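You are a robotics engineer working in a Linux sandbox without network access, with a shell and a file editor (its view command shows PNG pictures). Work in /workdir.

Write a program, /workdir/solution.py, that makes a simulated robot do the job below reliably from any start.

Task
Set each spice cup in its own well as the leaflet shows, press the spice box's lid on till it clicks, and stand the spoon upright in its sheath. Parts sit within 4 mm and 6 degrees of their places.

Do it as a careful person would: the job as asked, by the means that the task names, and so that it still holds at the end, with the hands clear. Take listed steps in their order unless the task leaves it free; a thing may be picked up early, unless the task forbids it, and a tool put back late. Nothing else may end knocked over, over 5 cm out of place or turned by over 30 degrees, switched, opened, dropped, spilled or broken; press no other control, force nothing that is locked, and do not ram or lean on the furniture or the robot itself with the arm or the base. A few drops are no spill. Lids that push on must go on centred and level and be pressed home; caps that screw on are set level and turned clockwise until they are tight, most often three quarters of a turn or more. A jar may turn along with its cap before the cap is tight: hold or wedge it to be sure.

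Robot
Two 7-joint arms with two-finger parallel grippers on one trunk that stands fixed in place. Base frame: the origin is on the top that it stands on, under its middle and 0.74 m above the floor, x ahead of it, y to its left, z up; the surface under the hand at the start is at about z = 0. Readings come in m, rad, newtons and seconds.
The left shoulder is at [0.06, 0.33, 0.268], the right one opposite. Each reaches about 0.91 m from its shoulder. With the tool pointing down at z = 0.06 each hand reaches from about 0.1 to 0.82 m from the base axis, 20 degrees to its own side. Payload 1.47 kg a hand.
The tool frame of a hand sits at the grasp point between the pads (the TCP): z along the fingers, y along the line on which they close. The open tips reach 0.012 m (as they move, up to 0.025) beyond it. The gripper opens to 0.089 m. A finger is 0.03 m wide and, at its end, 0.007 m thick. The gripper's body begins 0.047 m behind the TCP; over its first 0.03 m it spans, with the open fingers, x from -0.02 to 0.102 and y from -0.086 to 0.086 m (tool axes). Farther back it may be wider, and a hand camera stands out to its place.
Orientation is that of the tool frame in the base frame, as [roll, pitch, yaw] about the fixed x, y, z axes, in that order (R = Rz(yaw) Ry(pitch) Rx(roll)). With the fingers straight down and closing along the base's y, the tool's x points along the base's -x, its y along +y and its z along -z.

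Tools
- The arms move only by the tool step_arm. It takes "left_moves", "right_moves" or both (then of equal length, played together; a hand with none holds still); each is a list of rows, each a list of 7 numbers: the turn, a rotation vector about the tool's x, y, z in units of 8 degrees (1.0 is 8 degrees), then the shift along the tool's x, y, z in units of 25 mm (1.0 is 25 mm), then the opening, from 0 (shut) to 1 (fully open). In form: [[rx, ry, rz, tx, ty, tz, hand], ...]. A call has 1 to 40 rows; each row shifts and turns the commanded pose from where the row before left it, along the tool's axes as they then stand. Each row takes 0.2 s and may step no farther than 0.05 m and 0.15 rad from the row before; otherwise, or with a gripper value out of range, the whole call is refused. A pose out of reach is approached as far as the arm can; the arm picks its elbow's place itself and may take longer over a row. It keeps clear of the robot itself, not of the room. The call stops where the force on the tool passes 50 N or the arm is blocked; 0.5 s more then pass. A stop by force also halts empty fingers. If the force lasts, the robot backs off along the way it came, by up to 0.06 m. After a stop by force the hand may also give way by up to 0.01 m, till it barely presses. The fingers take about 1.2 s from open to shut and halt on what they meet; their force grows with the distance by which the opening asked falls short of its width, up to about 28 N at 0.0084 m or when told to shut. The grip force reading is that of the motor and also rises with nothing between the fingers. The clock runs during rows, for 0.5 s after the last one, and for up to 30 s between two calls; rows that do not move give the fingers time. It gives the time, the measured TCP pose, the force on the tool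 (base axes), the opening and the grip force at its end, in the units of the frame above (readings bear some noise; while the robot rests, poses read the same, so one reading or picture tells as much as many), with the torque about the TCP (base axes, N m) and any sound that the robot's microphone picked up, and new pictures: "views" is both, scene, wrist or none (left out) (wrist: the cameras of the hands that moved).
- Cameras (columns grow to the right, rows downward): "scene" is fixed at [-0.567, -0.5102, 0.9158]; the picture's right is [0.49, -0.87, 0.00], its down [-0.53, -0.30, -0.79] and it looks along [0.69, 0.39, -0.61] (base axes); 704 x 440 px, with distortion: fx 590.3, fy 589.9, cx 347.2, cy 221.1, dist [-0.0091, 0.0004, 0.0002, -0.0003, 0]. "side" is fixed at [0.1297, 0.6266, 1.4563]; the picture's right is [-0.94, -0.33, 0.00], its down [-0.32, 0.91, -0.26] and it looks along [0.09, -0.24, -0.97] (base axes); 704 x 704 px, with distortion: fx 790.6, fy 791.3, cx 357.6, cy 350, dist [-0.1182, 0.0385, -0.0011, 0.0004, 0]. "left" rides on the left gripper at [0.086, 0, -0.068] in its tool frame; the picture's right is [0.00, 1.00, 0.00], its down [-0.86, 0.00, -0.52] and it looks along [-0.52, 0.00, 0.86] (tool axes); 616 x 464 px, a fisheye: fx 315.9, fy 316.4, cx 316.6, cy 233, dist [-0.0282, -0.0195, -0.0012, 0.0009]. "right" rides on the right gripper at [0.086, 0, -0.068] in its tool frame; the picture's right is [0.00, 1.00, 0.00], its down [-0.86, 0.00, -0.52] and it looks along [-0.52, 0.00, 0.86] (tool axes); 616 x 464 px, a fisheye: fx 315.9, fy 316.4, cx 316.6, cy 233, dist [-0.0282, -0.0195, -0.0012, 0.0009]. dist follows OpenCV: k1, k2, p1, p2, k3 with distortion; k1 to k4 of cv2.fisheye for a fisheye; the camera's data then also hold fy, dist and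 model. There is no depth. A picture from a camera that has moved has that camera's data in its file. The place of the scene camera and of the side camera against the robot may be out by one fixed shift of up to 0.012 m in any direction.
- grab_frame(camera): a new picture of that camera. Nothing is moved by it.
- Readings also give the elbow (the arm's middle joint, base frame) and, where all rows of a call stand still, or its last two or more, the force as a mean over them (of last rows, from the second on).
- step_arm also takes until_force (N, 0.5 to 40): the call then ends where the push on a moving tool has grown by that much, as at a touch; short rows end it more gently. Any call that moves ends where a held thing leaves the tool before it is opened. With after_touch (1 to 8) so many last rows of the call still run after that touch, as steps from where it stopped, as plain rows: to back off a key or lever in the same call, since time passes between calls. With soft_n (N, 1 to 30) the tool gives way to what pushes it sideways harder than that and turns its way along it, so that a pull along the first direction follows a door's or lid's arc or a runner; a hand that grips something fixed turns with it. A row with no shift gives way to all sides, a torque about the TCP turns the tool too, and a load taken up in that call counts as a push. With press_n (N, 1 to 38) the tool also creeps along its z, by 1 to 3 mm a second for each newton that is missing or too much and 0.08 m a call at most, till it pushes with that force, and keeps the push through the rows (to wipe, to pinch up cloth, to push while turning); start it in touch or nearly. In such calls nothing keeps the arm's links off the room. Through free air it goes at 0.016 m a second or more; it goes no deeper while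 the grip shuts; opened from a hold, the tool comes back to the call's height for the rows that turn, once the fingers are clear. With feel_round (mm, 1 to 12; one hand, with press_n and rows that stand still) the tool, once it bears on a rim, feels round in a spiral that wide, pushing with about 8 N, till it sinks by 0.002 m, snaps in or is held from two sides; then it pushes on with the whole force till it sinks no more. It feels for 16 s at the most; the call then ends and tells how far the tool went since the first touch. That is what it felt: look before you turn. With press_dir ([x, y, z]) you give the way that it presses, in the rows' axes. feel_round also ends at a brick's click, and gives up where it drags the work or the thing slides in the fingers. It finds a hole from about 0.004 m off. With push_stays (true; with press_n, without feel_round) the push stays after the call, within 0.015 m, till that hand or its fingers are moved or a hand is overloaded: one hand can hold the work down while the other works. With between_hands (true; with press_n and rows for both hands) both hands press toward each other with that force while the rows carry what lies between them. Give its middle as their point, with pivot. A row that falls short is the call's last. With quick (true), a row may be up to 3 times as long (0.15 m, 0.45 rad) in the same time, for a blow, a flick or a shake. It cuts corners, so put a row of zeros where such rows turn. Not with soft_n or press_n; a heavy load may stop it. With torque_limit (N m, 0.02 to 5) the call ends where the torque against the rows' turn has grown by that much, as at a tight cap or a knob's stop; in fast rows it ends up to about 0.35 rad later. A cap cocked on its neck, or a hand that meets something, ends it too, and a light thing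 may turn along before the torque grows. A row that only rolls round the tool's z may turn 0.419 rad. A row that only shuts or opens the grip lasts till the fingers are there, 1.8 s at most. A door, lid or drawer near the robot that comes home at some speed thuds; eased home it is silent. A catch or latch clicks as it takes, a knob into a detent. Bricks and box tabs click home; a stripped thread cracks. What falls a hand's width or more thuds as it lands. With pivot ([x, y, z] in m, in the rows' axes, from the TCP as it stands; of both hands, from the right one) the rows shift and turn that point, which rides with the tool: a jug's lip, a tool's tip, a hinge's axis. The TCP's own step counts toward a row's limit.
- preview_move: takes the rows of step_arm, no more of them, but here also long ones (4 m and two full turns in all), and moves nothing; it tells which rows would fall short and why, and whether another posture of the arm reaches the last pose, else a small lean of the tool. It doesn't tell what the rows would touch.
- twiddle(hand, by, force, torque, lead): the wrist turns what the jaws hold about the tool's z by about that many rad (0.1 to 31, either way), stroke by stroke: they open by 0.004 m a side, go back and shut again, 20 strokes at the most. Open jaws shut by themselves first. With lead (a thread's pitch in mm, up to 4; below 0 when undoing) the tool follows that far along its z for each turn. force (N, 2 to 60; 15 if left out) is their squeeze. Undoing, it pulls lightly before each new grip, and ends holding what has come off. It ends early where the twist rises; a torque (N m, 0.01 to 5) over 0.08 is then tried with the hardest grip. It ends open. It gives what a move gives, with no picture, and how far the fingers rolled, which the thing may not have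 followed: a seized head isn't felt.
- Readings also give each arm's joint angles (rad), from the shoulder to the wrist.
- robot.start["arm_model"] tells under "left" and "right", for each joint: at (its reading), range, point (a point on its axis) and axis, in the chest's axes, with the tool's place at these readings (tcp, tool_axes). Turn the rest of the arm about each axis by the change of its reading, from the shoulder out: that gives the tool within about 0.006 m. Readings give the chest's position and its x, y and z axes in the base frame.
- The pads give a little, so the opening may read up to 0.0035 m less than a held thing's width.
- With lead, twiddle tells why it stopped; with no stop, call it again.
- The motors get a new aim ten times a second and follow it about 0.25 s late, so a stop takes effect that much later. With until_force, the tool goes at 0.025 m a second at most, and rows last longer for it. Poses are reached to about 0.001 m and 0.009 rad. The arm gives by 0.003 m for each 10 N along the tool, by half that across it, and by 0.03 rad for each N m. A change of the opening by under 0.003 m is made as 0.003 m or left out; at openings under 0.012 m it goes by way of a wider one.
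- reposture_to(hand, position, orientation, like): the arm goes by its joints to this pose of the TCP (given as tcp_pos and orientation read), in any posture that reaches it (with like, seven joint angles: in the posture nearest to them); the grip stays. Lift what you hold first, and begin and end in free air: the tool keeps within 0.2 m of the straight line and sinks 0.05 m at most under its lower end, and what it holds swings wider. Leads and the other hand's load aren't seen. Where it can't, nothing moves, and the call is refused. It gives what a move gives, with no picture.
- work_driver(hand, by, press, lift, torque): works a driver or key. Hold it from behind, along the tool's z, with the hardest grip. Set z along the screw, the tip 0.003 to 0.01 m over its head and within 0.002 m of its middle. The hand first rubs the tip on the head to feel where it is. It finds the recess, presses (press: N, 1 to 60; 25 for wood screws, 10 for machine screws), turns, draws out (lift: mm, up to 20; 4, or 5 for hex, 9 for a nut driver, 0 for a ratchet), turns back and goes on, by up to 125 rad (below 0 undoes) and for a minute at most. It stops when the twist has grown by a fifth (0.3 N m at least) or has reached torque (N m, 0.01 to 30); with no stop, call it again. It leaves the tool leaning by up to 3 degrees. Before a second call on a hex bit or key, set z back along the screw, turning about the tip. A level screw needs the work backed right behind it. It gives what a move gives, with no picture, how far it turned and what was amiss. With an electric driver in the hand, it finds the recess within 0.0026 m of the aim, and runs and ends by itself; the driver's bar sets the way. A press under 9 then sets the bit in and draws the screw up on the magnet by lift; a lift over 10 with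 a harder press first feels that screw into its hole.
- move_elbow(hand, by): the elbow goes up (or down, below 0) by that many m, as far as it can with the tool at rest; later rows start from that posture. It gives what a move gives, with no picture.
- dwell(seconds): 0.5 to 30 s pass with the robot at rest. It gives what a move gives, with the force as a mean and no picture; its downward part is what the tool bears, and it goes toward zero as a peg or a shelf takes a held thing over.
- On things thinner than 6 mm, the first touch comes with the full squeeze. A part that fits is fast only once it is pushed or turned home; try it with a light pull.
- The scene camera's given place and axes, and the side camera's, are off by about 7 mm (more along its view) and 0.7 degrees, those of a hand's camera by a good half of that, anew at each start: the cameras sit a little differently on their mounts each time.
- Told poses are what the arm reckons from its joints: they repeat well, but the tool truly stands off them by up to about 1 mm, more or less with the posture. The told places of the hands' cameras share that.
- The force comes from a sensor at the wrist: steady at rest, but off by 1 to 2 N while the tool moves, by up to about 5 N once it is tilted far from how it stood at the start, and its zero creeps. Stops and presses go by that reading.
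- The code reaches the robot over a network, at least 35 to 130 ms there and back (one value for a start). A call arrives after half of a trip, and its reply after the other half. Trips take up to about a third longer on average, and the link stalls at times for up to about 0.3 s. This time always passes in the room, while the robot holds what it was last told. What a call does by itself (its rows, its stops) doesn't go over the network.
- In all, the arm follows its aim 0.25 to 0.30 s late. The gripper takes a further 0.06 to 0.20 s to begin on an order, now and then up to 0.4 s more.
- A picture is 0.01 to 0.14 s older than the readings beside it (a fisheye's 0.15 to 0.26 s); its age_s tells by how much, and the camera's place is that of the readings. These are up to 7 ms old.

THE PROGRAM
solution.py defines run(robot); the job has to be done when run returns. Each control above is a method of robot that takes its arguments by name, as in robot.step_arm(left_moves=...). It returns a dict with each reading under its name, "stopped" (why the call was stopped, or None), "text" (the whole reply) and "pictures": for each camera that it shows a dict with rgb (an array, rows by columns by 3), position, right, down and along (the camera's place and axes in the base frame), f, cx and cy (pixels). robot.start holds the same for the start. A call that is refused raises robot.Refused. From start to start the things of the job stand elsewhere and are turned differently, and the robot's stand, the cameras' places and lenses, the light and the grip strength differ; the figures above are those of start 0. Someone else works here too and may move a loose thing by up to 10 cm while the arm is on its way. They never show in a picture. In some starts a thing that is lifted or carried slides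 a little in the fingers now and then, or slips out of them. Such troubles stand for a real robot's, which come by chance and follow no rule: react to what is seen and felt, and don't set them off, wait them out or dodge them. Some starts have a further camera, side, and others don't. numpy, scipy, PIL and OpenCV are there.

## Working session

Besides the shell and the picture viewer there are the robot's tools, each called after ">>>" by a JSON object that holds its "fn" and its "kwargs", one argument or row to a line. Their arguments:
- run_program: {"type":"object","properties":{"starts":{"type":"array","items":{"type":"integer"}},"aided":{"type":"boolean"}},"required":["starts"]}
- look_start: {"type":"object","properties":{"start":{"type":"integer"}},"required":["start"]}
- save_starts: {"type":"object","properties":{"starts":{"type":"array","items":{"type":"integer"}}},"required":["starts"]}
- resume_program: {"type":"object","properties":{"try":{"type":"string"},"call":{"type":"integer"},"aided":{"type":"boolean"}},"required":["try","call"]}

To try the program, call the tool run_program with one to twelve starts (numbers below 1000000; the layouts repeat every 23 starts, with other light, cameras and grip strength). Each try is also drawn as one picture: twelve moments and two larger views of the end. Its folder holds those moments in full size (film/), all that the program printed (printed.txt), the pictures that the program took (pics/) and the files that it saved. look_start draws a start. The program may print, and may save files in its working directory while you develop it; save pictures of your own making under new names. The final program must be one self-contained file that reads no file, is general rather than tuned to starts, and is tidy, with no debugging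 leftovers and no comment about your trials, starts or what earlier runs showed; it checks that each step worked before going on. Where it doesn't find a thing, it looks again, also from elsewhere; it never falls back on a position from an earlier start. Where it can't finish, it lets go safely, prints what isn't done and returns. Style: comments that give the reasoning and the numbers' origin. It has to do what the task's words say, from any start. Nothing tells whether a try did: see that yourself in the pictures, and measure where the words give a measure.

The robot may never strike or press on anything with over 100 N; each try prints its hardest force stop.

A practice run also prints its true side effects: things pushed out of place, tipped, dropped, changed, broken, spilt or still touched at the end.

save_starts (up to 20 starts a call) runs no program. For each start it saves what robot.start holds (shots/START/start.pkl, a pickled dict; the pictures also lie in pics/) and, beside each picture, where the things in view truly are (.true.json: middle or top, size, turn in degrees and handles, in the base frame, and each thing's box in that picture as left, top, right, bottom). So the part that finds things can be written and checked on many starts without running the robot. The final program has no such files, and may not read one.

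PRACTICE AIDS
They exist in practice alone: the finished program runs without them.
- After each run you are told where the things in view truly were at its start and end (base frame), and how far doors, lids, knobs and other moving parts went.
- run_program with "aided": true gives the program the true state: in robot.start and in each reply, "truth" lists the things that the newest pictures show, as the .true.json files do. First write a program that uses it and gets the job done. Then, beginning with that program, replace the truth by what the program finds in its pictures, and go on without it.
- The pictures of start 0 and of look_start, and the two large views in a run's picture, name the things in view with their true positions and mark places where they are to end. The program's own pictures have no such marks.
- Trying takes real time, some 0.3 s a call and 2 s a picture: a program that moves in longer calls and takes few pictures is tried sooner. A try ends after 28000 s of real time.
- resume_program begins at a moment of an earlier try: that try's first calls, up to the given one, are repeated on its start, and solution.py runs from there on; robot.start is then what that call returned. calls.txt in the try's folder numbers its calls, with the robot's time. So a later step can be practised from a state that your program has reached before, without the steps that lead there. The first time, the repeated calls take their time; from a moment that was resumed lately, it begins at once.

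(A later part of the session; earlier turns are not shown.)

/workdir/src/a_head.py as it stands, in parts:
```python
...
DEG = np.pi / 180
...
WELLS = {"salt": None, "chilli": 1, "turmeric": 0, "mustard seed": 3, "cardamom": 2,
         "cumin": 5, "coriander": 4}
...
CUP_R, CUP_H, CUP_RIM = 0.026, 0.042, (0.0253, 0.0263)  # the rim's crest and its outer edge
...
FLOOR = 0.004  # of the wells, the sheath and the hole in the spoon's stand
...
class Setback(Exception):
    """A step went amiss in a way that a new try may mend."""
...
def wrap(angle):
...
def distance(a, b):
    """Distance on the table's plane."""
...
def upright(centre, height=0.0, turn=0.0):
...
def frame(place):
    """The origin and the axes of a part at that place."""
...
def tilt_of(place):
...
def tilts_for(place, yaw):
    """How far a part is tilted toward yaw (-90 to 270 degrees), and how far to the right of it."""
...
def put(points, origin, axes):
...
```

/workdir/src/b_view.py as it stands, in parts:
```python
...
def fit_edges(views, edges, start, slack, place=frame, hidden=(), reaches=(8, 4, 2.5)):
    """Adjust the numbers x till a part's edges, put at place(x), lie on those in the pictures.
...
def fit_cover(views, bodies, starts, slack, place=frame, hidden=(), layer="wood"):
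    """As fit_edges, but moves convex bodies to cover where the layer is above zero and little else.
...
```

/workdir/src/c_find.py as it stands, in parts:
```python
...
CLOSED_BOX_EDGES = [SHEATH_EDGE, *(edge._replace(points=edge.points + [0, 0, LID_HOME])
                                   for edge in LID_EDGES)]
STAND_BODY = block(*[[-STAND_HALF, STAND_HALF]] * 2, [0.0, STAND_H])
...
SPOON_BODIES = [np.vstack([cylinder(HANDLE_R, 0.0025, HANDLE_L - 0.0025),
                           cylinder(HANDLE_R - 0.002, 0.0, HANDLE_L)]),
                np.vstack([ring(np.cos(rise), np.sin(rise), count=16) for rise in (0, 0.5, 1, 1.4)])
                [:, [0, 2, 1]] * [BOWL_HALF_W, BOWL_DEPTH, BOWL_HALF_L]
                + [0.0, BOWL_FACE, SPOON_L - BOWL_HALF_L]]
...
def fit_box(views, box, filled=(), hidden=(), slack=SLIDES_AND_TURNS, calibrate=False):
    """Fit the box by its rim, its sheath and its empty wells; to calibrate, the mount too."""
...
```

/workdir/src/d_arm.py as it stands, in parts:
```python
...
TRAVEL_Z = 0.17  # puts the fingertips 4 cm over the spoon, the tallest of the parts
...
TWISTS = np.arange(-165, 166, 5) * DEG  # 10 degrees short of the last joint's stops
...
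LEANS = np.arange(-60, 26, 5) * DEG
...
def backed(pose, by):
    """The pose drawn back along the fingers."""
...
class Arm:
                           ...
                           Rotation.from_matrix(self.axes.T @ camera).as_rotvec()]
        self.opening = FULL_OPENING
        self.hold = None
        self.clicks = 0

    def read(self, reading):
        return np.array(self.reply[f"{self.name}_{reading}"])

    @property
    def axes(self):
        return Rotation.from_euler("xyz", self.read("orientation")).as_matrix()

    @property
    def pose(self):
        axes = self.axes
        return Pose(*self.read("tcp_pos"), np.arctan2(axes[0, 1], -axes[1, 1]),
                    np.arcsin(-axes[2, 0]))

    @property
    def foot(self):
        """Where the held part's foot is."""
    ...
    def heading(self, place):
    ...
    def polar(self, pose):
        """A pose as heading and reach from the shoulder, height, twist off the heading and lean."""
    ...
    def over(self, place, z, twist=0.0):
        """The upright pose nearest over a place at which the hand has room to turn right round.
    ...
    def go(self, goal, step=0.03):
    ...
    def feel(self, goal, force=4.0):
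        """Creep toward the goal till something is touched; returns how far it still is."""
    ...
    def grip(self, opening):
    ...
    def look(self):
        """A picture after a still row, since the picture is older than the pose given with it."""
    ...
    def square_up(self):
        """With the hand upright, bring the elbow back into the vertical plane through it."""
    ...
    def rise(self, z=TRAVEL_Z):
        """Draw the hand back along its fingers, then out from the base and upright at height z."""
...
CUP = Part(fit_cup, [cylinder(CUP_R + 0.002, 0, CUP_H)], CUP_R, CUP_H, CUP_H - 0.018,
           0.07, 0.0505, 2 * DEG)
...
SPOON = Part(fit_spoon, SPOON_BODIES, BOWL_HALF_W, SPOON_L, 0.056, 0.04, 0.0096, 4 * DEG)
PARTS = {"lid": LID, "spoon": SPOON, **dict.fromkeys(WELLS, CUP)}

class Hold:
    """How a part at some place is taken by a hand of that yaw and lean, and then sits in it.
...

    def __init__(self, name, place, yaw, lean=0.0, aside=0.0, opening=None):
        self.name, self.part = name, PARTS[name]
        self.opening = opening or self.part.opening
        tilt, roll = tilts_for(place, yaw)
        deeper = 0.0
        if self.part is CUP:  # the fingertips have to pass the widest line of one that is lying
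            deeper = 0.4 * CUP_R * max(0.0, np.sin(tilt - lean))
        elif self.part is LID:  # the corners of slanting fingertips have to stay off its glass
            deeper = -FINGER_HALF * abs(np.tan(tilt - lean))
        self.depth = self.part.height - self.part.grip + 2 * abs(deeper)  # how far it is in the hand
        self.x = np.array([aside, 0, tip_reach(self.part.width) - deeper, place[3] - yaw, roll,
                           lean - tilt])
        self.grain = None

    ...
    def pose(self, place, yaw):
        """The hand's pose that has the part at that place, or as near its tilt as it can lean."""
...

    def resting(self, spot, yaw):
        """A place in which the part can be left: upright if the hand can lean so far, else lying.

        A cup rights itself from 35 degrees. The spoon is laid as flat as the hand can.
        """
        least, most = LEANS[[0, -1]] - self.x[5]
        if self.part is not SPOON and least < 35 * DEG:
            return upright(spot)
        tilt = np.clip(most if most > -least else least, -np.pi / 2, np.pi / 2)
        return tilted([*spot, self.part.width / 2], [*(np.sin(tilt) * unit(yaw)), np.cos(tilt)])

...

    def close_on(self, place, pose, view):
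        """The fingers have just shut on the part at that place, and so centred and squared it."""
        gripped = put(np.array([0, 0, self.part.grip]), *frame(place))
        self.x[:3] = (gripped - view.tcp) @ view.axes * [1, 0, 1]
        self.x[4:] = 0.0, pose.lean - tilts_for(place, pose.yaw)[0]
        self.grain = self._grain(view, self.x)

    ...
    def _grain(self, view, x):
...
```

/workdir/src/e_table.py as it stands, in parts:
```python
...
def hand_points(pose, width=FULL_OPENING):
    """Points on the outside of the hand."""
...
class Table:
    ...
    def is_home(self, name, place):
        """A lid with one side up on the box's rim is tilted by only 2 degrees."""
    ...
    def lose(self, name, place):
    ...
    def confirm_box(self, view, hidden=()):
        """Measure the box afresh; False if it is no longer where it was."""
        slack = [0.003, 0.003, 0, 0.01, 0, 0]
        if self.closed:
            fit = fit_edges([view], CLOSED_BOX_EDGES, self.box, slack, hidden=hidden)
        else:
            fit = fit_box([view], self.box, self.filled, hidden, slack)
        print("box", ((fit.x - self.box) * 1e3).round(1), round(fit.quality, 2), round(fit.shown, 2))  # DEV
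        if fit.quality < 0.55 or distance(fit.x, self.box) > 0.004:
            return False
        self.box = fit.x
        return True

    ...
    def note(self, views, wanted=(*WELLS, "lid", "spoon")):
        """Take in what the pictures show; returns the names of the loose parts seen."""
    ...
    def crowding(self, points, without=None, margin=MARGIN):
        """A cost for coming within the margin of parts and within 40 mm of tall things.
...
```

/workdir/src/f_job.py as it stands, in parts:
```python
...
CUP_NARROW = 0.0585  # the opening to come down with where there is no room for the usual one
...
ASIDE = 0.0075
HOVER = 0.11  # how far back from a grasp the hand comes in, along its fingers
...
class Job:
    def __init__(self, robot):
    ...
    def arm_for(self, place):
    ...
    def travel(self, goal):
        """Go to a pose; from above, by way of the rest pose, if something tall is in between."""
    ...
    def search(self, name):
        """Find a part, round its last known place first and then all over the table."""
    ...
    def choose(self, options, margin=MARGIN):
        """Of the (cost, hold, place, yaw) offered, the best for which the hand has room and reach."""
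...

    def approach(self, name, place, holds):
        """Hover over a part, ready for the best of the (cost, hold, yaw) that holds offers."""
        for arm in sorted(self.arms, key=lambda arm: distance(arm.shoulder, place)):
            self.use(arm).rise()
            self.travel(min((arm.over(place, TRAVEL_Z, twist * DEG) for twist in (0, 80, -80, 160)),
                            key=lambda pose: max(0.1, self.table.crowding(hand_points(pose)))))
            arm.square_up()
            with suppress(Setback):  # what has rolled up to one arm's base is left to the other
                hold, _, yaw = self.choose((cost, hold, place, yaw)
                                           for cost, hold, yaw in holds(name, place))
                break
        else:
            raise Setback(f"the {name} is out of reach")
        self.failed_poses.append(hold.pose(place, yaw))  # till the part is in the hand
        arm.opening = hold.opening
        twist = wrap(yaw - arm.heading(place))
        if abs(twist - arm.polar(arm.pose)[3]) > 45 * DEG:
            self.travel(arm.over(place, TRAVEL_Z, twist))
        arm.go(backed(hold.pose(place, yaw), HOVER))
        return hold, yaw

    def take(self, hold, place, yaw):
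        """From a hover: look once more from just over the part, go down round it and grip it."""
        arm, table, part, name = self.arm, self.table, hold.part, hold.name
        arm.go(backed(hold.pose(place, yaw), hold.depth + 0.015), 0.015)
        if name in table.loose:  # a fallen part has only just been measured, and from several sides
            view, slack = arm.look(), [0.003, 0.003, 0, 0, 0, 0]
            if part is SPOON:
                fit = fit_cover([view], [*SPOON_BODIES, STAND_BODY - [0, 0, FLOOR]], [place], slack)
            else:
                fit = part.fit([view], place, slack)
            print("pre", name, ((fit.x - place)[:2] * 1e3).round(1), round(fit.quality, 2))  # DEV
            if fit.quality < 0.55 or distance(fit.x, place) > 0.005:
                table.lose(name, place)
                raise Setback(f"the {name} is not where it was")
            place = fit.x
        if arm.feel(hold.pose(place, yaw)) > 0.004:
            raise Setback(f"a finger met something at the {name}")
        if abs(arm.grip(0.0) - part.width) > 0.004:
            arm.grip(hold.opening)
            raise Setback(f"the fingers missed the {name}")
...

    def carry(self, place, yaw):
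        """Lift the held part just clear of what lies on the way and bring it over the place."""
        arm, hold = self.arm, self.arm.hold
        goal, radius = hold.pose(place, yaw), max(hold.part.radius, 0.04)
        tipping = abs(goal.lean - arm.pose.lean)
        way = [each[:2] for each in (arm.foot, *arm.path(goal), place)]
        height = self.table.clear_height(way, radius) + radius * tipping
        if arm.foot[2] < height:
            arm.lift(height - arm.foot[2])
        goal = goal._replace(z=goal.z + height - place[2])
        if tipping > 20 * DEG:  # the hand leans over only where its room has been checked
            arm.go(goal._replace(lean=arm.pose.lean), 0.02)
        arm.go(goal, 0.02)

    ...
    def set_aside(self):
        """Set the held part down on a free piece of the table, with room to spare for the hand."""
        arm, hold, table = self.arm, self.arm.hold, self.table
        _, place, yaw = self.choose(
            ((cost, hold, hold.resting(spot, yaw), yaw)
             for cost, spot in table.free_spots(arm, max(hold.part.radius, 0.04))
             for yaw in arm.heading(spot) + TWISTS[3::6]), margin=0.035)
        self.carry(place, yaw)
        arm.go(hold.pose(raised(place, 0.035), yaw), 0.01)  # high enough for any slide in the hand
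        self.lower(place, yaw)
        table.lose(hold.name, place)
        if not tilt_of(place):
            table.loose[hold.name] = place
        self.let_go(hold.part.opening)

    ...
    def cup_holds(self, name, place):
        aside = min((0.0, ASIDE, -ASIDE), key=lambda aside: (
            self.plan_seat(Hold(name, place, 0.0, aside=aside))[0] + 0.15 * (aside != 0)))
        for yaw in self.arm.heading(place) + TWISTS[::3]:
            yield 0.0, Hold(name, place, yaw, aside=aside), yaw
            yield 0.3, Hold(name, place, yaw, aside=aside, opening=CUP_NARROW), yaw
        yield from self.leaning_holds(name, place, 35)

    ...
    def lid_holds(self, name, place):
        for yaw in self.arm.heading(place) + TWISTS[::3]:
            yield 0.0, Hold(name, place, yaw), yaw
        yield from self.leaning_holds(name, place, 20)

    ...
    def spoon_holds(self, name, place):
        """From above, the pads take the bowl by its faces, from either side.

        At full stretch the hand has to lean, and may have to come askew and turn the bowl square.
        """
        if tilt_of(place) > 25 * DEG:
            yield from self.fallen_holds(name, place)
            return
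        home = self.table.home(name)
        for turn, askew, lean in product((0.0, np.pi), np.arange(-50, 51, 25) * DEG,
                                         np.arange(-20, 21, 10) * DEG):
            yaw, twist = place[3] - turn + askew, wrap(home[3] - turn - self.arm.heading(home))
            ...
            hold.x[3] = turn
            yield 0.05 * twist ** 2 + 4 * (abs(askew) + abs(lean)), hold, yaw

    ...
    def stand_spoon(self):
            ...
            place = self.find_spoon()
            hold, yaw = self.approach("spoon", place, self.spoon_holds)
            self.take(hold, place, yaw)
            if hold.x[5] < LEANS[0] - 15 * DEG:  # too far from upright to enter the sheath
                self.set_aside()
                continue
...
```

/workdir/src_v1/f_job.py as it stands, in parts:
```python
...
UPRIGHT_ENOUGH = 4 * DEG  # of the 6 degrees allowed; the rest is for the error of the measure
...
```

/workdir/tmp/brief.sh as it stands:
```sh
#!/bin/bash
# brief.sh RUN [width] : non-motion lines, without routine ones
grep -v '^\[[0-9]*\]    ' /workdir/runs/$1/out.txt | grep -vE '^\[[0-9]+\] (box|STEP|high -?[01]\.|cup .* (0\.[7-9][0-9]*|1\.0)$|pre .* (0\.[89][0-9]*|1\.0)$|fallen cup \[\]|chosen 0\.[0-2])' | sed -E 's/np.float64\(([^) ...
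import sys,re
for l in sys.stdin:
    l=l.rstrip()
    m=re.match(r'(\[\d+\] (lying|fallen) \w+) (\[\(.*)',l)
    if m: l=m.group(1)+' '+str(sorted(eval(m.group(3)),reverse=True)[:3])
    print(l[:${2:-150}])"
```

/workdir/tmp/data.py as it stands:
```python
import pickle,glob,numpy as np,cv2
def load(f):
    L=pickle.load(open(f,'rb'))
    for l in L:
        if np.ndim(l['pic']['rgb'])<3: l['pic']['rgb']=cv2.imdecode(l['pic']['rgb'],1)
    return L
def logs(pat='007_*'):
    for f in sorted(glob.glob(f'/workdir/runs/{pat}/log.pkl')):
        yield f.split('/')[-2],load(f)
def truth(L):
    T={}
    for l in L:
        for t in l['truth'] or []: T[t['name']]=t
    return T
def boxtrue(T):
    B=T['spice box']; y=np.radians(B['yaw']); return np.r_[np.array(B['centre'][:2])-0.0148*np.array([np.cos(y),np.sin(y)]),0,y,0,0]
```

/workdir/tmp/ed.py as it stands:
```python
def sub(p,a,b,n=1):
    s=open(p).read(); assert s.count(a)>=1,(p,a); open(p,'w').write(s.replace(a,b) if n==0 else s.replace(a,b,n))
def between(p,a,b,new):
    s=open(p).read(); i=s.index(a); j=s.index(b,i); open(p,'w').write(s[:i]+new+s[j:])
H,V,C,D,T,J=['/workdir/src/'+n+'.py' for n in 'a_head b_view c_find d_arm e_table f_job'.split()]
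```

```bash
cd /workdir && tmp/brief.sh 024_start3 130| head -30
```

```text
[317] strays [[0.164, 0.325, 0.026]]
[325] fallen cup [(0.72, 0.95, 90), (0.71, 0.95, 90), (0.53, 0.89, 90)]
[325] MOVED fallen cardamom [0.1712 0.3153 0.026 ] 90 0.72
[334] fallen cup [(0.66, 0.95, 90), (0.66, 0.95, 90), (0.66, 0.94, 90)]
[334] MOVED fallen cardamom [0.1718 0.3157 0.026 ] 90 0.66
[340] Setback: the right arm fell short.
[346] strays [[0.164, 0.325, 0.026]]
[354] fallen cup [(0.71, 0.95, 90), (0.71, 0.95, 90), (0.53, 0.89, 90)]
[354] MOVED fallen cardamom [0.1716 0.3157 0.026 ] 90 0.71
[363] fallen cup [(0.66, 0.94, 90), (0.66, 0.94, 90), (0.54, 0.95, 90)]
[363] MOVED fallen cardamom [0.172  0.3157 0.026 ] 90 0.66
[370] Setback: the right arm fell short.
[376] strays [[0.163, 0.325, 0.026]]
[384] fallen cup [(0.71, 0.95, 90), (0.71, 0.95, 90), (0.54, 0.88, 90)]
[384] MOVED fallen cardamom [0.1711 0.3156 0.026 ] 90 0.71
[393] fallen cup [(0.66, 0.94, 90), (0.66, 0.94, 90), (0.65, 0.94, 90)]
[393] MOVED fallen cardamom [0.172  0.3157 0.026 ] 90 0.66
[400] Setback: the right arm fell short.
[406] strays []
[414] fallen cup [(0.7, 0.95, 90), (0.7, 0.95, 90), (0.7, 0.95, 90)]
[414] MOVED fallen cardamom [0.1722 0.3162 0.026 ] 90 0.7
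[423] fallen cup [(0.66, 0.95, 90), (0.66, 0.95, 90), (0.66, 0.95, 90)]
[423] MOVED fallen cardamom [0.1719 0.3161 0.026 ] 90 0.66
[430] Setback: the right arm fell short.
[436] strays [[0.164, 0.324, 0.026]]
[444] fallen cup [(0.71, 0.94, 90), (0.71, 0.94, 90), (0.53, 0.88, 90)]
[444] MOVED fallen cardamom [0.171  0.3152 0.026 ] 90 0.71
[453] fallen cup [(0.67, 0.95, 90), (0.67, 0.95, 90), (0.66, 0.95, 90)]
[453] MOVED fallen cardamom [0.1721 0.3152 0.026 ] 90 0.67
[460] Setback: the right arm fell short.
```

```bash
cd /workdir/tmp && python - <<'E'
from data import *
L=pickle.load(open(f'/workdir/runs/023_start5/log.pkl','rb')); last=None
for l in L:
    t=[(t['centre'],t['yaw']) for t in l['truth'] or [] if t['name']=='leaflet']
    if t and t!=last: print(l['call'],l['tag'],t); last=t
E
cd ..; awk -F'[][]' '$2>=376 && $2<=404' runs/023_start5/out.txt | sed 's/J=\[[^]]*\]//; s/close_box.fetch.//' | cut -c1-130;  awk -F'[][]' '$2>=335 && $2<=341' runs/024_start3/out.txt | sed 's/seat_cup.fetch.//' | cut -c1-230
```

```text
379 close_box/fetch/search/look_near/look_down/look [([0.593, -0.042, 0.133], -135.0)]
415 close_box/put_home/look [([0.534, -0.124, 0.133], -135.0)]
[376]    search/look_near/rise/go l t=718.5 p=[0.7153, 0.3561, 0.1409] w=0.05 F=[-0.1, 0.4, 0.5]   
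[377]    search/look_near/rise/go l t=720.6 p=[0.6844, 0.3555, 0.3295] w=0.05 F=[-0.4, 0.3, 0.8]   
[378]    search/look_near/look_down/travel/go l t=722.9 p=[0.6841, 0.3451, 0.3299] w=0.0889 F=[-0.3, 0.2, 1.0]   
[379]    search/look_near/look_down/look l t=723.7 p=[0.684, 0.3453, 0.33] w=0.0889 F=[-0.5, 0.3, 1.0]   
[380]    search/look_near/look_down/travel/go l t=727.2 p=[0.6833, 0.3647, 0.3301] w=0.0889 F=[-0.3, 0.4, 0.6]   
[381]    search/look_near/look_down/look l t=728.1 p=[0.6834, 0.3647, 0.3303] w=0.0889 F=[-0.2, 0.5, 0.9]   
[382]    approach/travel/go l t=732.5 p=[0.7465, 0.2957, 0.171] w=0.0889 F=[-0.2, 0.6, 0.5]   
[383]    preview left hand would fall short: row 3, 4 (row 3: the arm is stretched; short by 0.022 m and 0.0 rad; no clear posture
[384]    preview left hand would fall short: row 2, 3 (row 2: the arm is stretched; short by 0.022 m and 0.0 rad; no clear posture
[385]    preview left hand would fall short: row 2, 3 (row 2: the arm is stretched; short by 0.021 m and 0.0 rad; no clear posture
[386]    preview left hand would fall short: row 2, 3 (row 2: the arm is stretched; short by 0.022 m and 0.0 rad; no clear posture
[387]    preview left hand would fall short: row 3, 4 (row 3: the arm is stretched; short by 0.022 m and 0.0 rad; no clear posture
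[388]    preview left hand would fall short: row 3, 4 (row 3: the arm is stretched; short by 0.022 m and 0.0 rad; no clear posture
[389]    preview left hand would fall short: row 3, 4 (row 3: the arm is stretched; short by 0.022 m and 0.0 rad; no clear posture
[390]    preview left hand would fall short: row 4, 5 (row 4: the arm is stretched; short by 0.022 m and 0.0 rad; no clear posture
[391]    preview left hand would fall short: row 4, 5 (row 4: the arm is stretched; short by 0.022 m and 0.0 rad; no clear posture
[392]    preview left hand would fall short: row 4, 5 (row 4: the arm is stretched; short by 0.022 m and 0.0 rad; no clear posture
[393]    preview left hand would fall short: row 4, 5 (row 4: the arm is stretched; short by 0.022 m and 0.0 rad; no clear posture
[394]    preview left hand would fall short: row 5, 6 (row 5: the arm is stretched; short by 0.022 m and 0.0 rad; no clear posture
[395]    preview left hand would fall short: row 5, 6 (row 5: the arm is stretched; short by 0.022 m and 0.0 rad; no clear posture
[396]    preview left hand would fall short: row 5, 6 (row 5: the arm is stretched; short by 0.022 m and 0.0 rad; no clear posture
[397]    preview left hand would fall short: row 5, 6 (row 5: the arm is stretched; short by 0.021 m and 0.0 rad; no clear posture
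[398]    preview left hand would fall short: row 6, 7 (row 6: the arm is stretched; short by 0.022 m and 0.0 rad; no clear posture
[399]    preview left hand would fall short: row 6, 7 (row 6: the arm is stretched; short by 0.021 m and 0.0 rad; no clear posture
[400]    preview left hand would fall short: row 6, 7 (row 6: the arm is stretched; short by 0.022 m and 0.0 rad; no clear posture
[401]    preview left hand would fall short: row 6, 7 (row 6: the arm is stretched; short by 0.022 m and 0.0 rad; no clear posture
[402]    preview left hand would fall short: row 7, 8 (row 7: the arm is stretched; short by 0.022 m and 0.0 rad; no clear posture
[403]    preview left hand would fall short: row 7, 8 (row 7: the arm is stretched; short by 0.022 m and 0.0 rad; no clear posture
[404] chosen 0.35 0 -5 0.0 0.05
[335]    approach/rise/go l t=723.1 p=[0.2955, 0.4141, 0.1706] w=0.089 F=[0.4, 0.0, 0.1] J=[-0.7, -0.8, 0.4, 2.8, 0.3, 1.1, 2.2]  
[336]    approach/travel/go l t=729.0 p=[0.3001, 0.2588, 0.1699] w=0.089 F=[0.3, 0.4, 0.1] J=[0.2, -0.7, 0.1, 2.8, 0.0, 1.1, -0.0]  
[337]    approach/use/park/rise/go l t=730.9 p=[0.2997, 0.2592, 0.3399] w=0.089 F=[0.7, 0.2, -0.3] J=[0.2, -0.8, 0.0, 2.4, 0.0, 1.6, -0.0]  
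[338]    approach/use/park/go l t=734.0 p=[0.1995, 0.572, 0.3408] w=0.089 F=[0.3, 0.2, 0.0] J=[-0.4, -0.8, -0.4, 2.3, -0.3, 1.6, 0.3]  
[339]    approach/use/park/square_up l t=735.6 p=[0.1999, 0.5718, 0.341] w=0.089 F=[0.4, -0.1, -0.3] J=[-1.0, -0.7, -0.0, 2.3, -0.0, 1.5, 0.0]  
[340]    approach/travel/go r t=739.7 p=[0.2337, 0.2386, 0.1901] w=0.089 F=[0.3, -0.2, -0.5] J=[1.0, 0.5, 0.3, 1.5, -0.2, 1.2, 1.3]  
[340] Setback: the right arm fell short.
[340] STEP 6
[341]    search/look_near/arm_for/use/park/rise/go r t=741.4 p=[0.2332, 0.2378, 0.3397] w=0.089 F=[0.2, -0.2, -0.5] J=[1.1, 0.5, 0.3, 1.1, -0.1, 1.6, 1.3]  
```

```bash
cd /workdir && PYTHONPATH=tmp python - <<'E'
from ed import *
sub(D,'''PARTS = {"lid"''','''# A cup on its side, to be taken by its two ends; its turn is square to its axis.
LYING_CUP = CUP._replace(height=2 * CUP_R, grip=CUP_R, width=CUP_H - 0.001)
PARTS = {"lid"''')
sub(D,'''    def __init__(self, name, place, yaw, lean=0.0, aside=0.0, opening=None):
        self.name, self.part = name, PARTS[name]
''','''    def __init__(self, name, place, yaw, lean=0.0, aside=0.0, opening=None, part=None):
        self.name, self.place, self.yaw, self.part = name, place, yaw, part or PARTS[name]
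''')
sub(D,'''    def resting(self''','''    @property
    def grasp(self):
        return self.pose(self.place, self.yaw)

    def resting(self''')
between(D,'    def close_on','        self.grain = self._grain(view, self.x)','''    def close_on(self, pose, view):
        """The fingers have just shut on the part, and so centred and squared it."""
        gripped = put(np.array([0, 0, self.part.grip]), *frame(self.place))
        self.x[:3] = (gripped - view.tcp) @ view.axes * [1, 0, 1]
        self.x[4:] = 0.0, pose.lean - tilts_for(self.place, pose.yaw)[0]
''')
between(J,'    def approach','    def carry','''    def approach(self, name, place, holds):
        """Hover over a part, ready for the best of the (cost, hold) that holds offers."""
        arm = self.arm_for(place)
        arm.rise()
        self.travel(min((arm.over(place, TRAVEL_Z, twist * DEG) for twist in (0, 80, -80, 160)),
                        key=lambda pose: max(0.1, self.table.crowding(hand_points(pose)))))
        arm.square_up()
        hold = self.choose((cost, hold, hold.place, hold.yaw)
                           for cost, hold in holds(name, place))[0]
        self.failed_poses.append(hold.grasp)  # till the part is in the hand
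        arm.opening = hold.opening
        twist = wrap(hold.yaw - arm.heading(place))
        if abs(twist - arm.polar(arm.pose)[3]) > 45 * DEG:
            self.travel(arm.over(place, TRAVEL_Z, twist))
        arm.go(backed(hold.grasp, HOVER))
        return hold

    def take(self, hold):
        """From a hover: look once more from just over the part, go down round it and grip it."""
        arm, table, part, name = self.arm, self.table, hold.part, hold.name
        arm.go(backed(hold.grasp, hold.depth + 0.015), 0.015)
        if name in table.loose:  # a fallen part has only just been measured, and from several sides
            view, slack = arm.look(), [0.003, 0.003, 0, 0, 0, 0]
            if part is SPOON:
                fit = fit_cover([view], [*SPOON_BODIES, STAND_BODY - [0, 0, FLOOR]], [hold.place],
                                slack)
            else:
                fit = part.fit([view], hold.place, slack)
            print("pre", name, ((fit.x - hold.place)[:2] * 1e3).round(1), round(fit.quality, 2))  # DEV
            if fit.quality < 0.55 or distance(fit.x, hold.place) > 0.005:
                table.lose(name, hold.place)
                raise Setback(f"the {name} is not where it was")
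            hold.place = fit.x
        if arm.feel(hold.grasp) > 0.004:
            raise Setback(f"a finger met something at the {name}")
        if abs(arm.grip(0.0) - part.width) > 0.004:
            arm.grip(hold.opening)
            raise Setback(f"the fingers missed the {name}")
        view = arm.look()
        hold.close_on(arm.pose, view)
        self.failed_poses.clear()
        arm.hold = hold
        if part is SPOON and name in table.loose:
            table.stand = table.loose[name]
        table.lose(name, hold.place)

    def leaning_holds(self, name, place, most):
        """Near its base the hand has to lean outward and at full stretch inward, by up to most."""
        outward = 1 if distance(place, self.arm.shoulder) < 0.5 else -1
        for twist, degrees in product(TWISTS[::3], range(5, most + 1, 5)):
            yaw = self.arm.heading(place) + twist
            lean = outward * np.sign(np.cos(twist)) * degrees * DEG
            yield 0.3 + 0.5 * abs(lean) + (outward * lean < 0), Hold(name, place, yaw, lean)

    def fallen_holds(self, name, place):
        """Holds whose pads meet a tilted part about squarely, with the camera on its top's side."""
        leans = LEANS[LEANS > -40 * DEG]
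        for yaw, lean in product(self.arm.heading(place) + TWISTS, leans):
            tilt, roll = tilts_for(place, yaw)
            if abs(roll) < 18 * DEG and -30 * DEG < tilt < 190 * DEG:
                cost = 3 * abs(roll) + 2 * abs(lean - tilt)
                yield cost, Hold(name, place, yaw, lean)
                if name in WELLS and abs(lean - tilt) < 6 * DEG:  # it may be among those in the box
                    for aside in (0, ASIDE, -ASIDE):
                        yield cost + 0.3, Hold(name, place, yaw, lean, aside, CUP_NARROW)
        if name in WELLS and abs(tilt_of(place) - np.pi / 2) < 10 * DEG:
            # As a last resort it is taken by its ends, only to be laid where there is more room.
            middle = put(np.array([0, 0, CUP_H / 2]), *frame(place))
            lying = upright(middle, middle[2] - CUP_R, np.arctan2(place[5], place[4]))
            for turn, lean in product((0, np.pi), np.arange(-35, 36, 5) * DEG):
                yield 5 + abs(lean), Hold(name, lying, lying[3] + turn, lean, part=LYING_CUP)

    def fetch(self, name, holds):
        """Take a cup or the lid, ready to be put in place; False if it has fallen into that."""
        table = self.table
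        for _ in range(6):
            place = table.loose[name] if name in table.loose else self.search(name)
            if table.is_home(name, place):
                return False
            standing = name in table.loose
            hold = self.approach(name, place, holds if standing else self.fallen_holds)
            if standing:  # it may have been moved while the arm was on its way
                if name not in table.note([self.arm.look()], [name]):
                    table.lose(name, place)
                if name not in table.loose or distance(table.loose[name], place) > 0.012:
                    print("MOVED", name)  # DEV
                    continue
                hold.place = table.loose[name]
            self.take(hold)
            if name == "lid" or standing and abs(hold.x[5]) < UPRIGHT_ENOUGH:
                return True
            self.set_aside()  # a leaning hand has no room in the box, so it takes the cup anew
        raise Setback(f"the {name} cannot be taken upright")

''')
sub(J,'        if not tilt_of(place):\n','        if not tilt_of(place) and hold.part is not LYING_CUP:\n')
sub(J,'aside=aside), yaw\n','aside=aside)\n')
sub(J,'opening=CUP_NARROW), yaw\n','opening=CUP_NARROW)\n')
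sub(J,'yield 0.0, Hold(name, place, yaw), yaw','yield 0.0, Hold(name, place, yaw)')
sub(J,'abs(lean)), hold, yaw','abs(lean)), hold')
sub(J,'''            hold, yaw = self.approach("spoon", place, self.spoon_holds)
            self.take(hold, place, yaw)
''','''            hold = self.approach("spoon", place, self.spoon_holds)
            self.take(hold)
''')
E
grep -n "), yaw$" src/f_job.py; ./build.sh dev 021_start3 312
```

```text
[0, 41, 56, 117, 139, 156, 170, 196, 220, 236, 312, 336, 360, 384]
1788 solution.py
```

>>> {"fn": "resume_program", "kwargs": {
  "try": "021_start3",
  "call": 312,
  "aided": true
}}

```text
start 3: the program ran to its end; ended at 1118 s after 239 calls; force stops 0; side effects: none; picture: runs/025_start3/film.png
truly, at the start (base frame, m): spice box middle [0.391, 0.157, 0.02], turned -136.0 degrees; salt cup middle [0.661, 0.573, 0.021], turned -11.0 degrees; turmeric cup middle [0.16, -0.003, 0.021], turned 152.0 degrees; chilli cup middle [0.179, 0.094, 0.021], turned 69.0 degrees; cardamom cup middle [0.263, 0.268, 0.021], turned -120.0 degrees; mustard seed cup middle [0.247, -0.089, 0.021], turned 174.0 degrees; coriander cup middle [0.098, 0.149, 0.021], turned -41.0 degrees; cumin cup middle [0.301, -0.006, 0.021], turned -53.0 degrees; spice spoon middle [0.713, 0.437, 0.055], turned -164.0 degrees; spice box lid middle [0.598, 0.301, 0.027], turned -135.0 degrees; leaflet middle [0.653, 0.035, 0.133], turned -135.0 degrees
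truly, at the end (base frame, m): spice box middle [0.391, 0.157, 0.02], turned -136.0 degrees; salt cup middle [0.401, 0.166, 0.025], turned -117.0 degrees; turmeric cup middle [0.356, 0.122, 0.025], turned -132.0 degrees; chilli cup middle [0.416, 0.106, 0.025], turned 45.0 degrees; cardamom cup middle [0.464, 0.149, 0.025], turned -138.0 degrees; mustard seed cup middle [0.449, 0.211, 0.025], turned 176.0 degrees; coriander cup middle [0.386, 0.229, 0.025], turned -40.0 degrees; cumin cup middle [0.341, 0.185, 0.025], turned 30.0 degrees; spice spoon middle [0.314, 0.084, 0.055], turned -137.0 degrees; spice box lid middle [0.402, 0.167, 0.049], turned -157.0 degrees; second socket switch middle [0.316, -0.458, 0.407], turned to -7.0 degrees (shut -7.0, open 7.0)
truly, parts that move: second socket switch turns from -7 (shut) to 7 (open) degrees: -7 at the start, -7 to -7 on the way, -7 at the end
cpu 21  0 setbacks
```

```bash
cd /workdir && tmp/brief.sh 025_start3 130| head -30
```

```text
[317] strays [[0.163, 0.325, 0.026]]
[325] fallen cup [(0.72, 0.95, 90), (0.72, 0.95, 90), (0.53, 0.89, 90)]
[325] MOVED fallen cardamom [0.1713 0.3152 0.026 ] 90 0.72
[334] fallen cup [(0.66, 0.95, 90), (0.65, 0.95, 90), (0.54, 0.96, 90)]
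[334] MOVED fallen cardamom [0.1715 0.3153 0.026 ] 90 0.66
[343] chosen 5.44 21 25 0.0 0.07
[361] strays [[0.308, 0.365, 0.026]]
[369] fallen cup [(0.77, 1.0, 90), (0.77, 1.0, 90), (0.53, 1.0, 90)]
[369] MOVED fallen cardamom [0.3114 0.3605 0.026 ] 90 0.77
[378] fallen cup [(0.76, 1.0, 90), (0.76, 1.0, 90), (0.52, 1.0, 90)]
[378] MOVED fallen cardamom [0.3119 0.3607 0.026 ] 90 0.76
[382] chosen 2.49 95 25 0.0 0.07
[447] chosen 0.39 0 10 0.0 0.07
[491] pre lid [ 0.3 -0.5] 0.74
[498] hold lid [ 0.3  0.7 -0.2  0.  -1.7 -4. ] 0.69
[500] hold lid [-0.1  0.7  0.   0.  -1.3 -3.5] 0.65
[508] MOVED box?
[513] lid [ 0.7 -0.7 -0.4  0.   3.7  6. ] 0.8405172413793104
[517] press 20 snap -0.001700000000000007
[521] lid [ 0.4 -0.4 -1.5  0.   4.7  6.5] 0.8680851063829788
[526] stand [0.71228866 0.43692269 0.         3.43807902 0.         0.        ] 0.9835071296440779
[537] hold spoon [ -0.1   0.5   1.1   0.    5.1 -26.1] 0.91
[539] hold spoon [-0.1  0.4  0.3  0.   4.7 -5.4] 0.88
[548] spoon [ 0.3  0.  -0.8  0.   6.4 -9.4] 0.96 0.64
```

```bash
cd /workdir && PYTHONPATH=tmp python - <<'E'
from ed import *
sub(T,'''        slack = [0.003, 0.003, 0, 0.01, 0, 0]
        if self.closed:
            fit = fit_edges([view], CLOSED_BOX_EDGES, self.box, slack, hidden=hidden)
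        else:
            fit = fit_box([view], self.box, self.filled, hidden, slack)
''','''        if self.closed:  # the lid's height depends on how far it has been pressed
            fit = fit_edges([view], CLOSED_BOX_EDGES, self.box, [0.003, 0.003, 0.001, 0.01, 0, 0],
                            hidden=hidden)
        else:
            fit = fit_box([view], self.box, self.filled, hidden, [0.003, 0.003, 0, 0.01, 0, 0])
''')
sub(T,'''            return False
        self.box = fit.x
''','''            return False
        self.box = upright(fit.x, turn=fit.x[3])
''')
E
DROP='{"lid":[(r.uniform(.3,1),r.uniform(-5,5),r.uniform(-5,5),0,0)],"spoon":[(r.uniform(0,1),r.uniform(-10,10),r.uniform(-10,10),0,0)]}' ./build.sh dev
```

```text
1788 solution.py
```

>>> {"fn": "run_program", "kwargs": {
  "starts": [6,8,9,10],
  "aided": true
}}

```text
start 6: the program ran to its end; ended at 1905 s after 879 calls; force stops 0; side effects: none; picture: runs/026_start6/film.png
truly, at the start (base frame, m): spice box middle [0.364, 0.141, 0.02], turned -135.0 degrees; salt cup middle [0.422, 0.396, 0.021], turned 100.0 degrees; turmeric cup middle [0.204, 0.001, 0.021], turned -54.0 degrees; chilli cup middle [0.191, 0.289, 0.021], turned -86.0 degrees; cardamom cup middle [0.286, 0.356, 0.021], turned -52.0 degrees; mustard seed cup middle [0.274, -0.059, 0.021], turned -71.0 degrees; coriander cup middle [0.105, 0.207, 0.021], turned 103.0 degrees; cumin cup middle [0.149, 0.089, 0.021], turned 128.0 degrees; spice spoon middle [0.719, 0.421, 0.055], turned -106.0 degrees; spice box lid middle [0.585, 0.298, 0.027], turned -138.0 degrees; leaflet middle [0.567, -0.046, 0.133], turned -134.0 degrees
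truly, at the end (base frame, m): spice box middle [0.364, 0.141, 0.02], turned -135.0 degrees; salt cup middle [0.374, 0.151, 0.025], turned 59.0 degrees; turmeric cup middle [0.329, 0.106, 0.025], turned 42.0 degrees; chilli cup middle [0.39, 0.09, 0.025], turned -154.0 degrees; cardamom cup middle [0.437, 0.134, 0.025], turned -71.0 degrees; mustard seed cup middle [0.419, 0.197, 0.025], turned -67.0 degrees; coriander cup middle [0.359, 0.212, 0.025], turned 97.0 degrees; cumin cup middle [0.312, 0.168, 0.025], turned 154.0 degrees; spice spoon middle [0.55, 0.136, 0.005], turned 118.0 degrees; spice box lid middle [0.374, 0.151, 0.049], turned 134.0 degrees; second socket switch middle [0.316, -0.458, 0.407], turned to -7.0 degrees (shut -7.0, open 7.0); leaflet middle [0.567, -0.046, 0.133], turned -134.0 degrees
truly, parts that move: second socket switch turns from -7 (shut) to 7 (open) degrees: -7 at the start, -7 to -7 on the way, -7 at the end
cpu 99 [877] Not done: standing the spoon in its sheath 7 setbacks

start 8: the program ran to its end; ended at 968 s after 488 calls; force stops 0; side effects: none; picture: runs/026_start8/film.png
truly, at the start (base frame, m): spice box middle [0.376, 0.123, 0.02], turned -121.0 degrees; salt cup middle [0.411, 0.553, 0.021], turned 5.0 degrees; turmeric cup middle [0.281, -0.077, 0.021], turned -38.0 degrees; chilli cup middle [0.204, 0.217, 0.021], turned -134.0 degrees; cardamom cup middle [0.275, 0.443, 0.021], turned 40.0 degrees; mustard seed cup middle [0.249, 0.276, 0.021], turned -142.0 degrees; coriander cup middle [0.192, -0.112, 0.021], turned -179.0 degrees; cumin cup middle [0.236, -0.014, 0.021], turned 39.0 degrees; spice spoon middle [0.565, 0.528, 0.055], turned -169.0 degrees; spice box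 lid middle [0.591, 0.283, 0.027], turned -132.0 degrees; leaflet middle [0.593, -0.042, 0.133], turned -135.0 degrees; spoon stand middle [0.565, 0.528, 0.014], turned -169.0 degrees
truly, at the end (base frame, m): spice box middle [0.377, 0.123, 0.02], turned -121.0 degrees; salt cup middle [0.384, 0.136, 0.025], turned -59.0 degrees; turmeric cup middle [0.351, 0.081, 0.025], turned -72.0 degrees; chilli cup middle [0.414, 0.079, 0.025], turned -119.0 degrees; cardamom cup middle [0.448, 0.134, 0.025], turned 11.0 degrees; mustard seed cup middle [0.417, 0.19, 0.025], turned -78.0 degrees; coriander cup middle [0.353, 0.191, 0.025], turned -111.0 degrees; cumin cup middle [0.32, 0.137, 0.025], turned 129.0 degrees; spice spoon middle [0.321, 0.032, 0.055], turned -122.0 degrees; spice box lid middle [0.384, 0.136, 0.049], turned 161.0 degrees; second socket switch middle [0.316, -0.458, 0.407], turned to -7.0 degrees (shut -7.0, open 7.0); leaflet middle [0.593, -0.042, 0.133], turned -135.0 degrees
truly, parts that move: second socket switch turns from -7 (shut) to 7 (open) degrees: -7 at the start, -7 to -7 on the way, -7 at the end
cpu 51  2 setbacks

start 9: the program ran to its end; ended at 850 s after 443 calls; force stops 0; side effects: none; picture: runs/026_start9/film.png
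truly, at the start (base frame, m): spice box middle [0.391, 0.15, 0.02], turned -141.0 degrees; salt cup middle [0.588, 0.62, 0.021], turned -104.0 degrees; turmeric cup middle [0.294, -0.067, 0.021], turned 117.0 degrees; chilli cup middle [0.12, 0.018, 0.021], turned -132.0 degrees; cardamom cup middle [0.356, 0.443, 0.021], turned 20.0 degrees; mustard seed cup middle [0.267, 0.275, 0.021], turned -89.0 degrees; coriander cup middle [0.18, 0.087, 0.021], turned 9.0 degrees; cumin cup middle [0.253, 0.008, 0.021], turned 156.0 degrees; spice spoon middle [0.476, 0.49, 0.055], turned -161.0 degrees; spice box lid middle [0.598, 0.3, 0.027], turned -135.0 degrees; leaflet middle [0.56, -0.043, 0.133], turned -135.0 degrees; spoon stand middle [0.476, 0.49, 0.014], turned -161.0 degrees
truly, at the end (base frame, m): spice box middle [0.391, 0.15, 0.02], turned -141.0 degrees; salt cup middle [0.402, 0.16, 0.025], turned -159.0 degrees; turmeric cup middle [0.353, 0.119, 0.025], turned 36.0 degrees; chilli cup middle [0.412, 0.095, 0.025], turned 138.0 degrees; cardamom cup middle [0.463, 0.136, 0.025], turned 8.0 degrees; mustard seed cup middle [0.453, 0.199, 0.025], turned -49.0 degrees; coriander cup middle [0.392, 0.223, 0.025], turned -9.0 degrees; cumin cup middle [0.342, 0.183, 0.025], turned 167.0 degrees; spice spoon middle [0.307, 0.084, 0.055], turned 175.0 degrees; spice box lid middle [0.402, 0.159, 0.049], turned 144.0 degrees; leaflet middle [0.56, -0.043, 0.133], turned -135.0 degrees; spoon stand middle [0.476, 0.49, 0.014], turned -161.0 degrees
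truly, parts that move: second socket switch turns from -7 (shut) to 7 (open) degrees: -7 at the start, -7 to -7 on the way, -7 at the end
cpu 50  3 setbacks

start 10: the program ran to its end; ended at 960 s after 548 calls; force stops 0; side effects: none; picture: runs/026_start10/film.png
truly, at the start (base frame, m): spice box middle [0.345, 0.162, 0.02], turned 135.0 degrees; salt cup middle [0.394, 0.483, 0.021], turned 160.0 degrees; turmeric cup middle [0.043, 0.145, 0.021], turned -38.0 degrees; chilli cup middle [0.18, 0.055, 0.021], turned 167.0 degrees; cardamom cup middle [0.663, 0.406, 0.021], turned -48.0 degrees; mustard seed cup middle [0.087, -0.16, 0.021], turned 20.0 degrees; coriander cup middle [0.193, 0.325, 0.021], turned 70.0 degrees; cumin cup middle [0.219, -0.142, 0.021], turned 16.0 degrees; spice spoon middle [0.661, 0.501, 0.055], turned -145.0 degrees; spice box lid middle [0.55, 0.301, 0.027], turned -137.0 degrees; leaflet middle [0.557, -0.063, 0.133], turned -135.0 degrees
truly, at the end (base frame, m): spice box middle [0.345, 0.162, 0.02], turned 135.0 degrees; salt cup middle [0.355, 0.153, 0.025], turned 104.0 degrees; turmeric cup middle [0.31, 0.198, 0.025], turned -31.0 degrees; chilli cup middle [0.294, 0.136, 0.025], turned 152.0 degrees; cardamom cup middle [0.339, 0.09, 0.025], turned 169.0 degrees; mustard seed cup middle [0.4, 0.107, 0.025], turned 45.0 degrees; coriander cup middle [0.417, 0.169, 0.025], turned 87.0 degrees; cumin cup middle [0.372, 0.214, 0.025], turned 27.0 degrees; spice spoon middle [0.268, 0.238, 0.055], turned 135.0 degrees; spice box lid middle [0.355, 0.152, 0.049], turned -179.0 degrees; leaflet middle [0.557, -0.063, 0.133], turned -135.0 degrees
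cpu 55  4 setbacks
```

```bash
cd /workdir && for s in 6 8 9 10; do echo == $s; tmp/brief.sh 026_start$s 130| sed -n '/DROP/,$p' | grep -v "hold " | head -28; done
```

```text
== 6
[247] MOVED DROP lid 0.81 -4 -3 0 0
[250] Setback: the lid slipped out of the fingers.
[255] strays []
[263] fallen lid [(0.83, 0.84, 15), (0.83, 0.84, 15), (0.83, 0.84, 15)]
[263] MOVED fallen lid [0.4247 0.1757 0.0542] 15 0.83
[265] detour [0.022 0.004 0.039]
[276] fallen lid [(0.85, 0.8, 15), (0.85, 0.8, 15), (0.85, 0.8, 15)]
[276] MOVED fallen lid [0.4246 0.1756 0.0541] 15 0.85
[300] lid [-0.1 -0.  -0.6  0.   3.6  4.4] 0.8868778280542986
[304] press 20 snap -0.0014000000000000123
[309] lid [-0.1  0.  -1.7  0.   2.4  4.4] 0.8918918918918919
[314] stand [0.71879203 0.42040226 0.         4.43540957 0.         0.        ] 0.9751765225066196
[324] MOVED DROP spoon 0.64 -6 0 0 0
[327] Setback: the spoon slipped out of the fingers.
[332] strays [[0.548, 0.13, 0.026]]
[332] detour [ 1.    -0.007  0.005]
[338] detour [ 0.005 -0.03   0.046]
[345] fallen spoon []
[346] detour [ 0.046 -0.019  0.03 ]
[352] detour [0.03  0.004 0.083]
[358] fallen spoon []
[368] fallen spoon []
[391] strays [[0.543, 0.164, 0.026], [0.349, 0.275, 0.026]]
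[394] detour [ 0.007 -0.015  0.079]
[400] fallen spoon []
[410] fallen spoon []
[430] strays [[0.542, 0.157, 0.026]]
[432] detour [ 0.005 -0.018  0.074]
== 8
[250] MOVED DROP lid 0.58 1 3 0 0
[253] Setback: the lid slipped out of the fingers.
[258] strays [[0.487, 0.192, 0.026]]
[266] fallen lid [(0.82, 0.84, 13), (0.82, 0.84, 13), (0.82, 0.84, 13)]
[266] MOVED fallen lid [0.4867 0.1894 0.0501] 13 0.82
[266] detour [0.156 0.003 0.018]
[273] detour [ 0.018 -0.019  0.008]
[283] fallen lid [(0.84, 0.82, 13), (0.84, 0.82, 13), (0.84, 0.82, 13)]
[283] MOVED fallen lid [0.4866 0.1893 0.0502] 13 0.84
[305] lid [-0.1 -0.1 -0.3  0.   4.1  2.6] 0.8577777777777778
[309] press 20 snap -0.00180000000000001
[314] lid [-0.1 -0.  -1.3  0.   2.6  3. ] 0.8539823008849557
[319] stand [0.56524941 0.52704095 0.         3.32900718 0.         0.        ] 0.9792532372985436
[328] MOVED DROP spoon 0.41 7 3 0 0
[331] Setback: the spoon slipped out of the fingers.
[336] strays [[0.536, 0.211, 0.026]]
[344] fallen spoon [(0.95, 1.0, 89)]
[344] MOVED fallen spoon [0.5347 0.2144 0.0057] 89 0.95
[349] detour [ 0.03  -0.018  0.012]
[358] fallen spoon [(0.95, 1.0, 89)]
[358] MOVED fallen spoon [0.5347 0.2147 0.0056] 89 0.95
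[362] chosen 3.23 -110 5 0.0 0.04
[381] strays [[0.604, 0.254, 0.026]]
[383] detour [ 0.029 -0.01   0.057]
[391] fallen spoon [(0.97, 1.0, 88)]
[391] MOVED fallen spoon [0.5997 0.2576 0.0065] 88 0.97
[391] detour [0.125 0.008 0.029]
[398] detour [ 0.029 -0.017  0.001]
== 9
[233] MOVED DROP lid 0.79 0 1 0 0
[236] Setback: the lid slipped out of the fingers.
[241] strays [[0.521, 0.225, 0.026], [0.474, 0.254, 0.026]]
[249] fallen lid [(0.08, 0.83, 17), (0.08, 0.82, 17), (0.08, 0.8, 5)]
[259] fallen lid [(0.1, 0.86, 18), (0.09, 0.87, 18), (0.08, 0.93, 26)]
[269] fallen lid [(0.81, 0.84, 15), (0.81, 0.84, 15), (0.81, 0.84, 15)]
[269] MOVED fallen lid [0.4575 0.1841 0.0535] 15 0.81
[269] detour [ 0.15  -0.009  0.003]
[276] detour [ 0.004 -0.023  0.023]
[286] fallen lid [(0.82, 0.82, 15), (0.82, 0.82, 15), (0.82, 0.82, 15)]
[286] MOVED fallen lid [0.4577 0.1841 0.0538] 15 0.82
[310] lid [-0.1  0.  -0.6  0.   2.1  3.2] 0.9166666666666666
[314] press 20 snap -0.0014000000000000123
[318] lid [-0.1  0.  -1.5  0.   1.8  2.7] 0.8947368421052632
[323] stand [0.47641675 0.4893478  0.         3.46623519 0.         0.        ] 0.970157471644092
[333] MOVED DROP spoon 0.15 6 -7 0 0
[336] Setback: the spoon slipped out of the fingers.
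[341] strays [[0.44, 0.457, 0.026]]
[349] fallen spoon [(0.98, 0.98, 91)]
[349] MOVED fallen spoon [0.4346 0.461  0.0055] 91 0.98
[357] fallen spoon [(0.99, 0.99, 90)]
[357] MOVED fallen spoon [0.4346 0.4613 0.0057] 90 0.99
[361] chosen 8.02 130 25 0.0 0.04
[374] MOVED in hand spoon [12.7, 0.6, -13.0, 0.0, 32.4, 12.1]
[376] high 34.6
[377] chosen 1.2 90 -60 0.014513713801233575 0.04
[382] MOVED in hand spoon [7.2, 1.1, -8.8, 0.0, 27.3, -22.6]
[384] high 45.3
== 10
[287] MOVED DROP lid 0.36 -1 2 0 0
[290] Setback: the lid slipped out of the fingers.
[295] strays [[0.473, 0.228, 0.026]]
[303] fallen lid [(0.87, 0.88, 13), (0.87, 0.88, 13), (0.87, 0.88, 13)]
[303] MOVED fallen lid [0.477  0.2166 0.0499] 13 0.87
[311] fallen lid [(0.85, 0.88, 13), (0.85, 0.88, 13), (0.85, 0.88, 13)]
[311] MOVED fallen lid [0.4769 0.2165 0.05  ] 13 0.85
[333] lid [ 0.   0.  -0.2  0.  -1.6  0.9] 0.8478260869565217
[337] press 20 snap -0.0006000000000000033
[341] lid [-0.   0.  -1.3  0.  -0.1  2.7] 0.8879310344827587
[346] stand [0.66108729 0.5015997  0.         3.76230344 0.         0.        ] 0.9828272048122635
[355] MOVED DROP spoon 0.53 8 -5 0 0
[358] Setback: the spoon slipped out of the fingers.
[363] strays [[0.439, 0.333, 0.026]]
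[371] fallen spoon [(0.98, 1.0, 90)]
[371] MOVED fallen spoon [0.4354 0.338  0.0054] 90 0.98
[379] fallen spoon [(0.98, 1.0, 90)]
[379] MOVED fallen spoon [0.4354 0.3381 0.0053] 90 0.98
[383] chosen 2.67 150 25 0.0 0.04
[390] chosen 0.96 -60 -60 0.00031707506324570045 0.04
[394] MOVED in hand spoon [2.9, -0.2, -2.9, 0.0, -9.6, -12.6]
[396] MOVED in hand spoon [5.1, -0.2, -7.5, 0.0, -23.1, 50.0]
[398] high 47.8
[400] chosen 5.17 -50 -60 0.008345306882135799 0.04
[403] MOVED in hand spoon [2.0, -0.4, -2.0, 0.0, -19.5, 60.9]
[405] MOVED in hand spoon [2.1, -0.6, -2.7, 0.0, -20.8, 62.2]
[407] high 39.3
[408] chosen 5.79 -50 -60 0.01235192156742048 0.04
```

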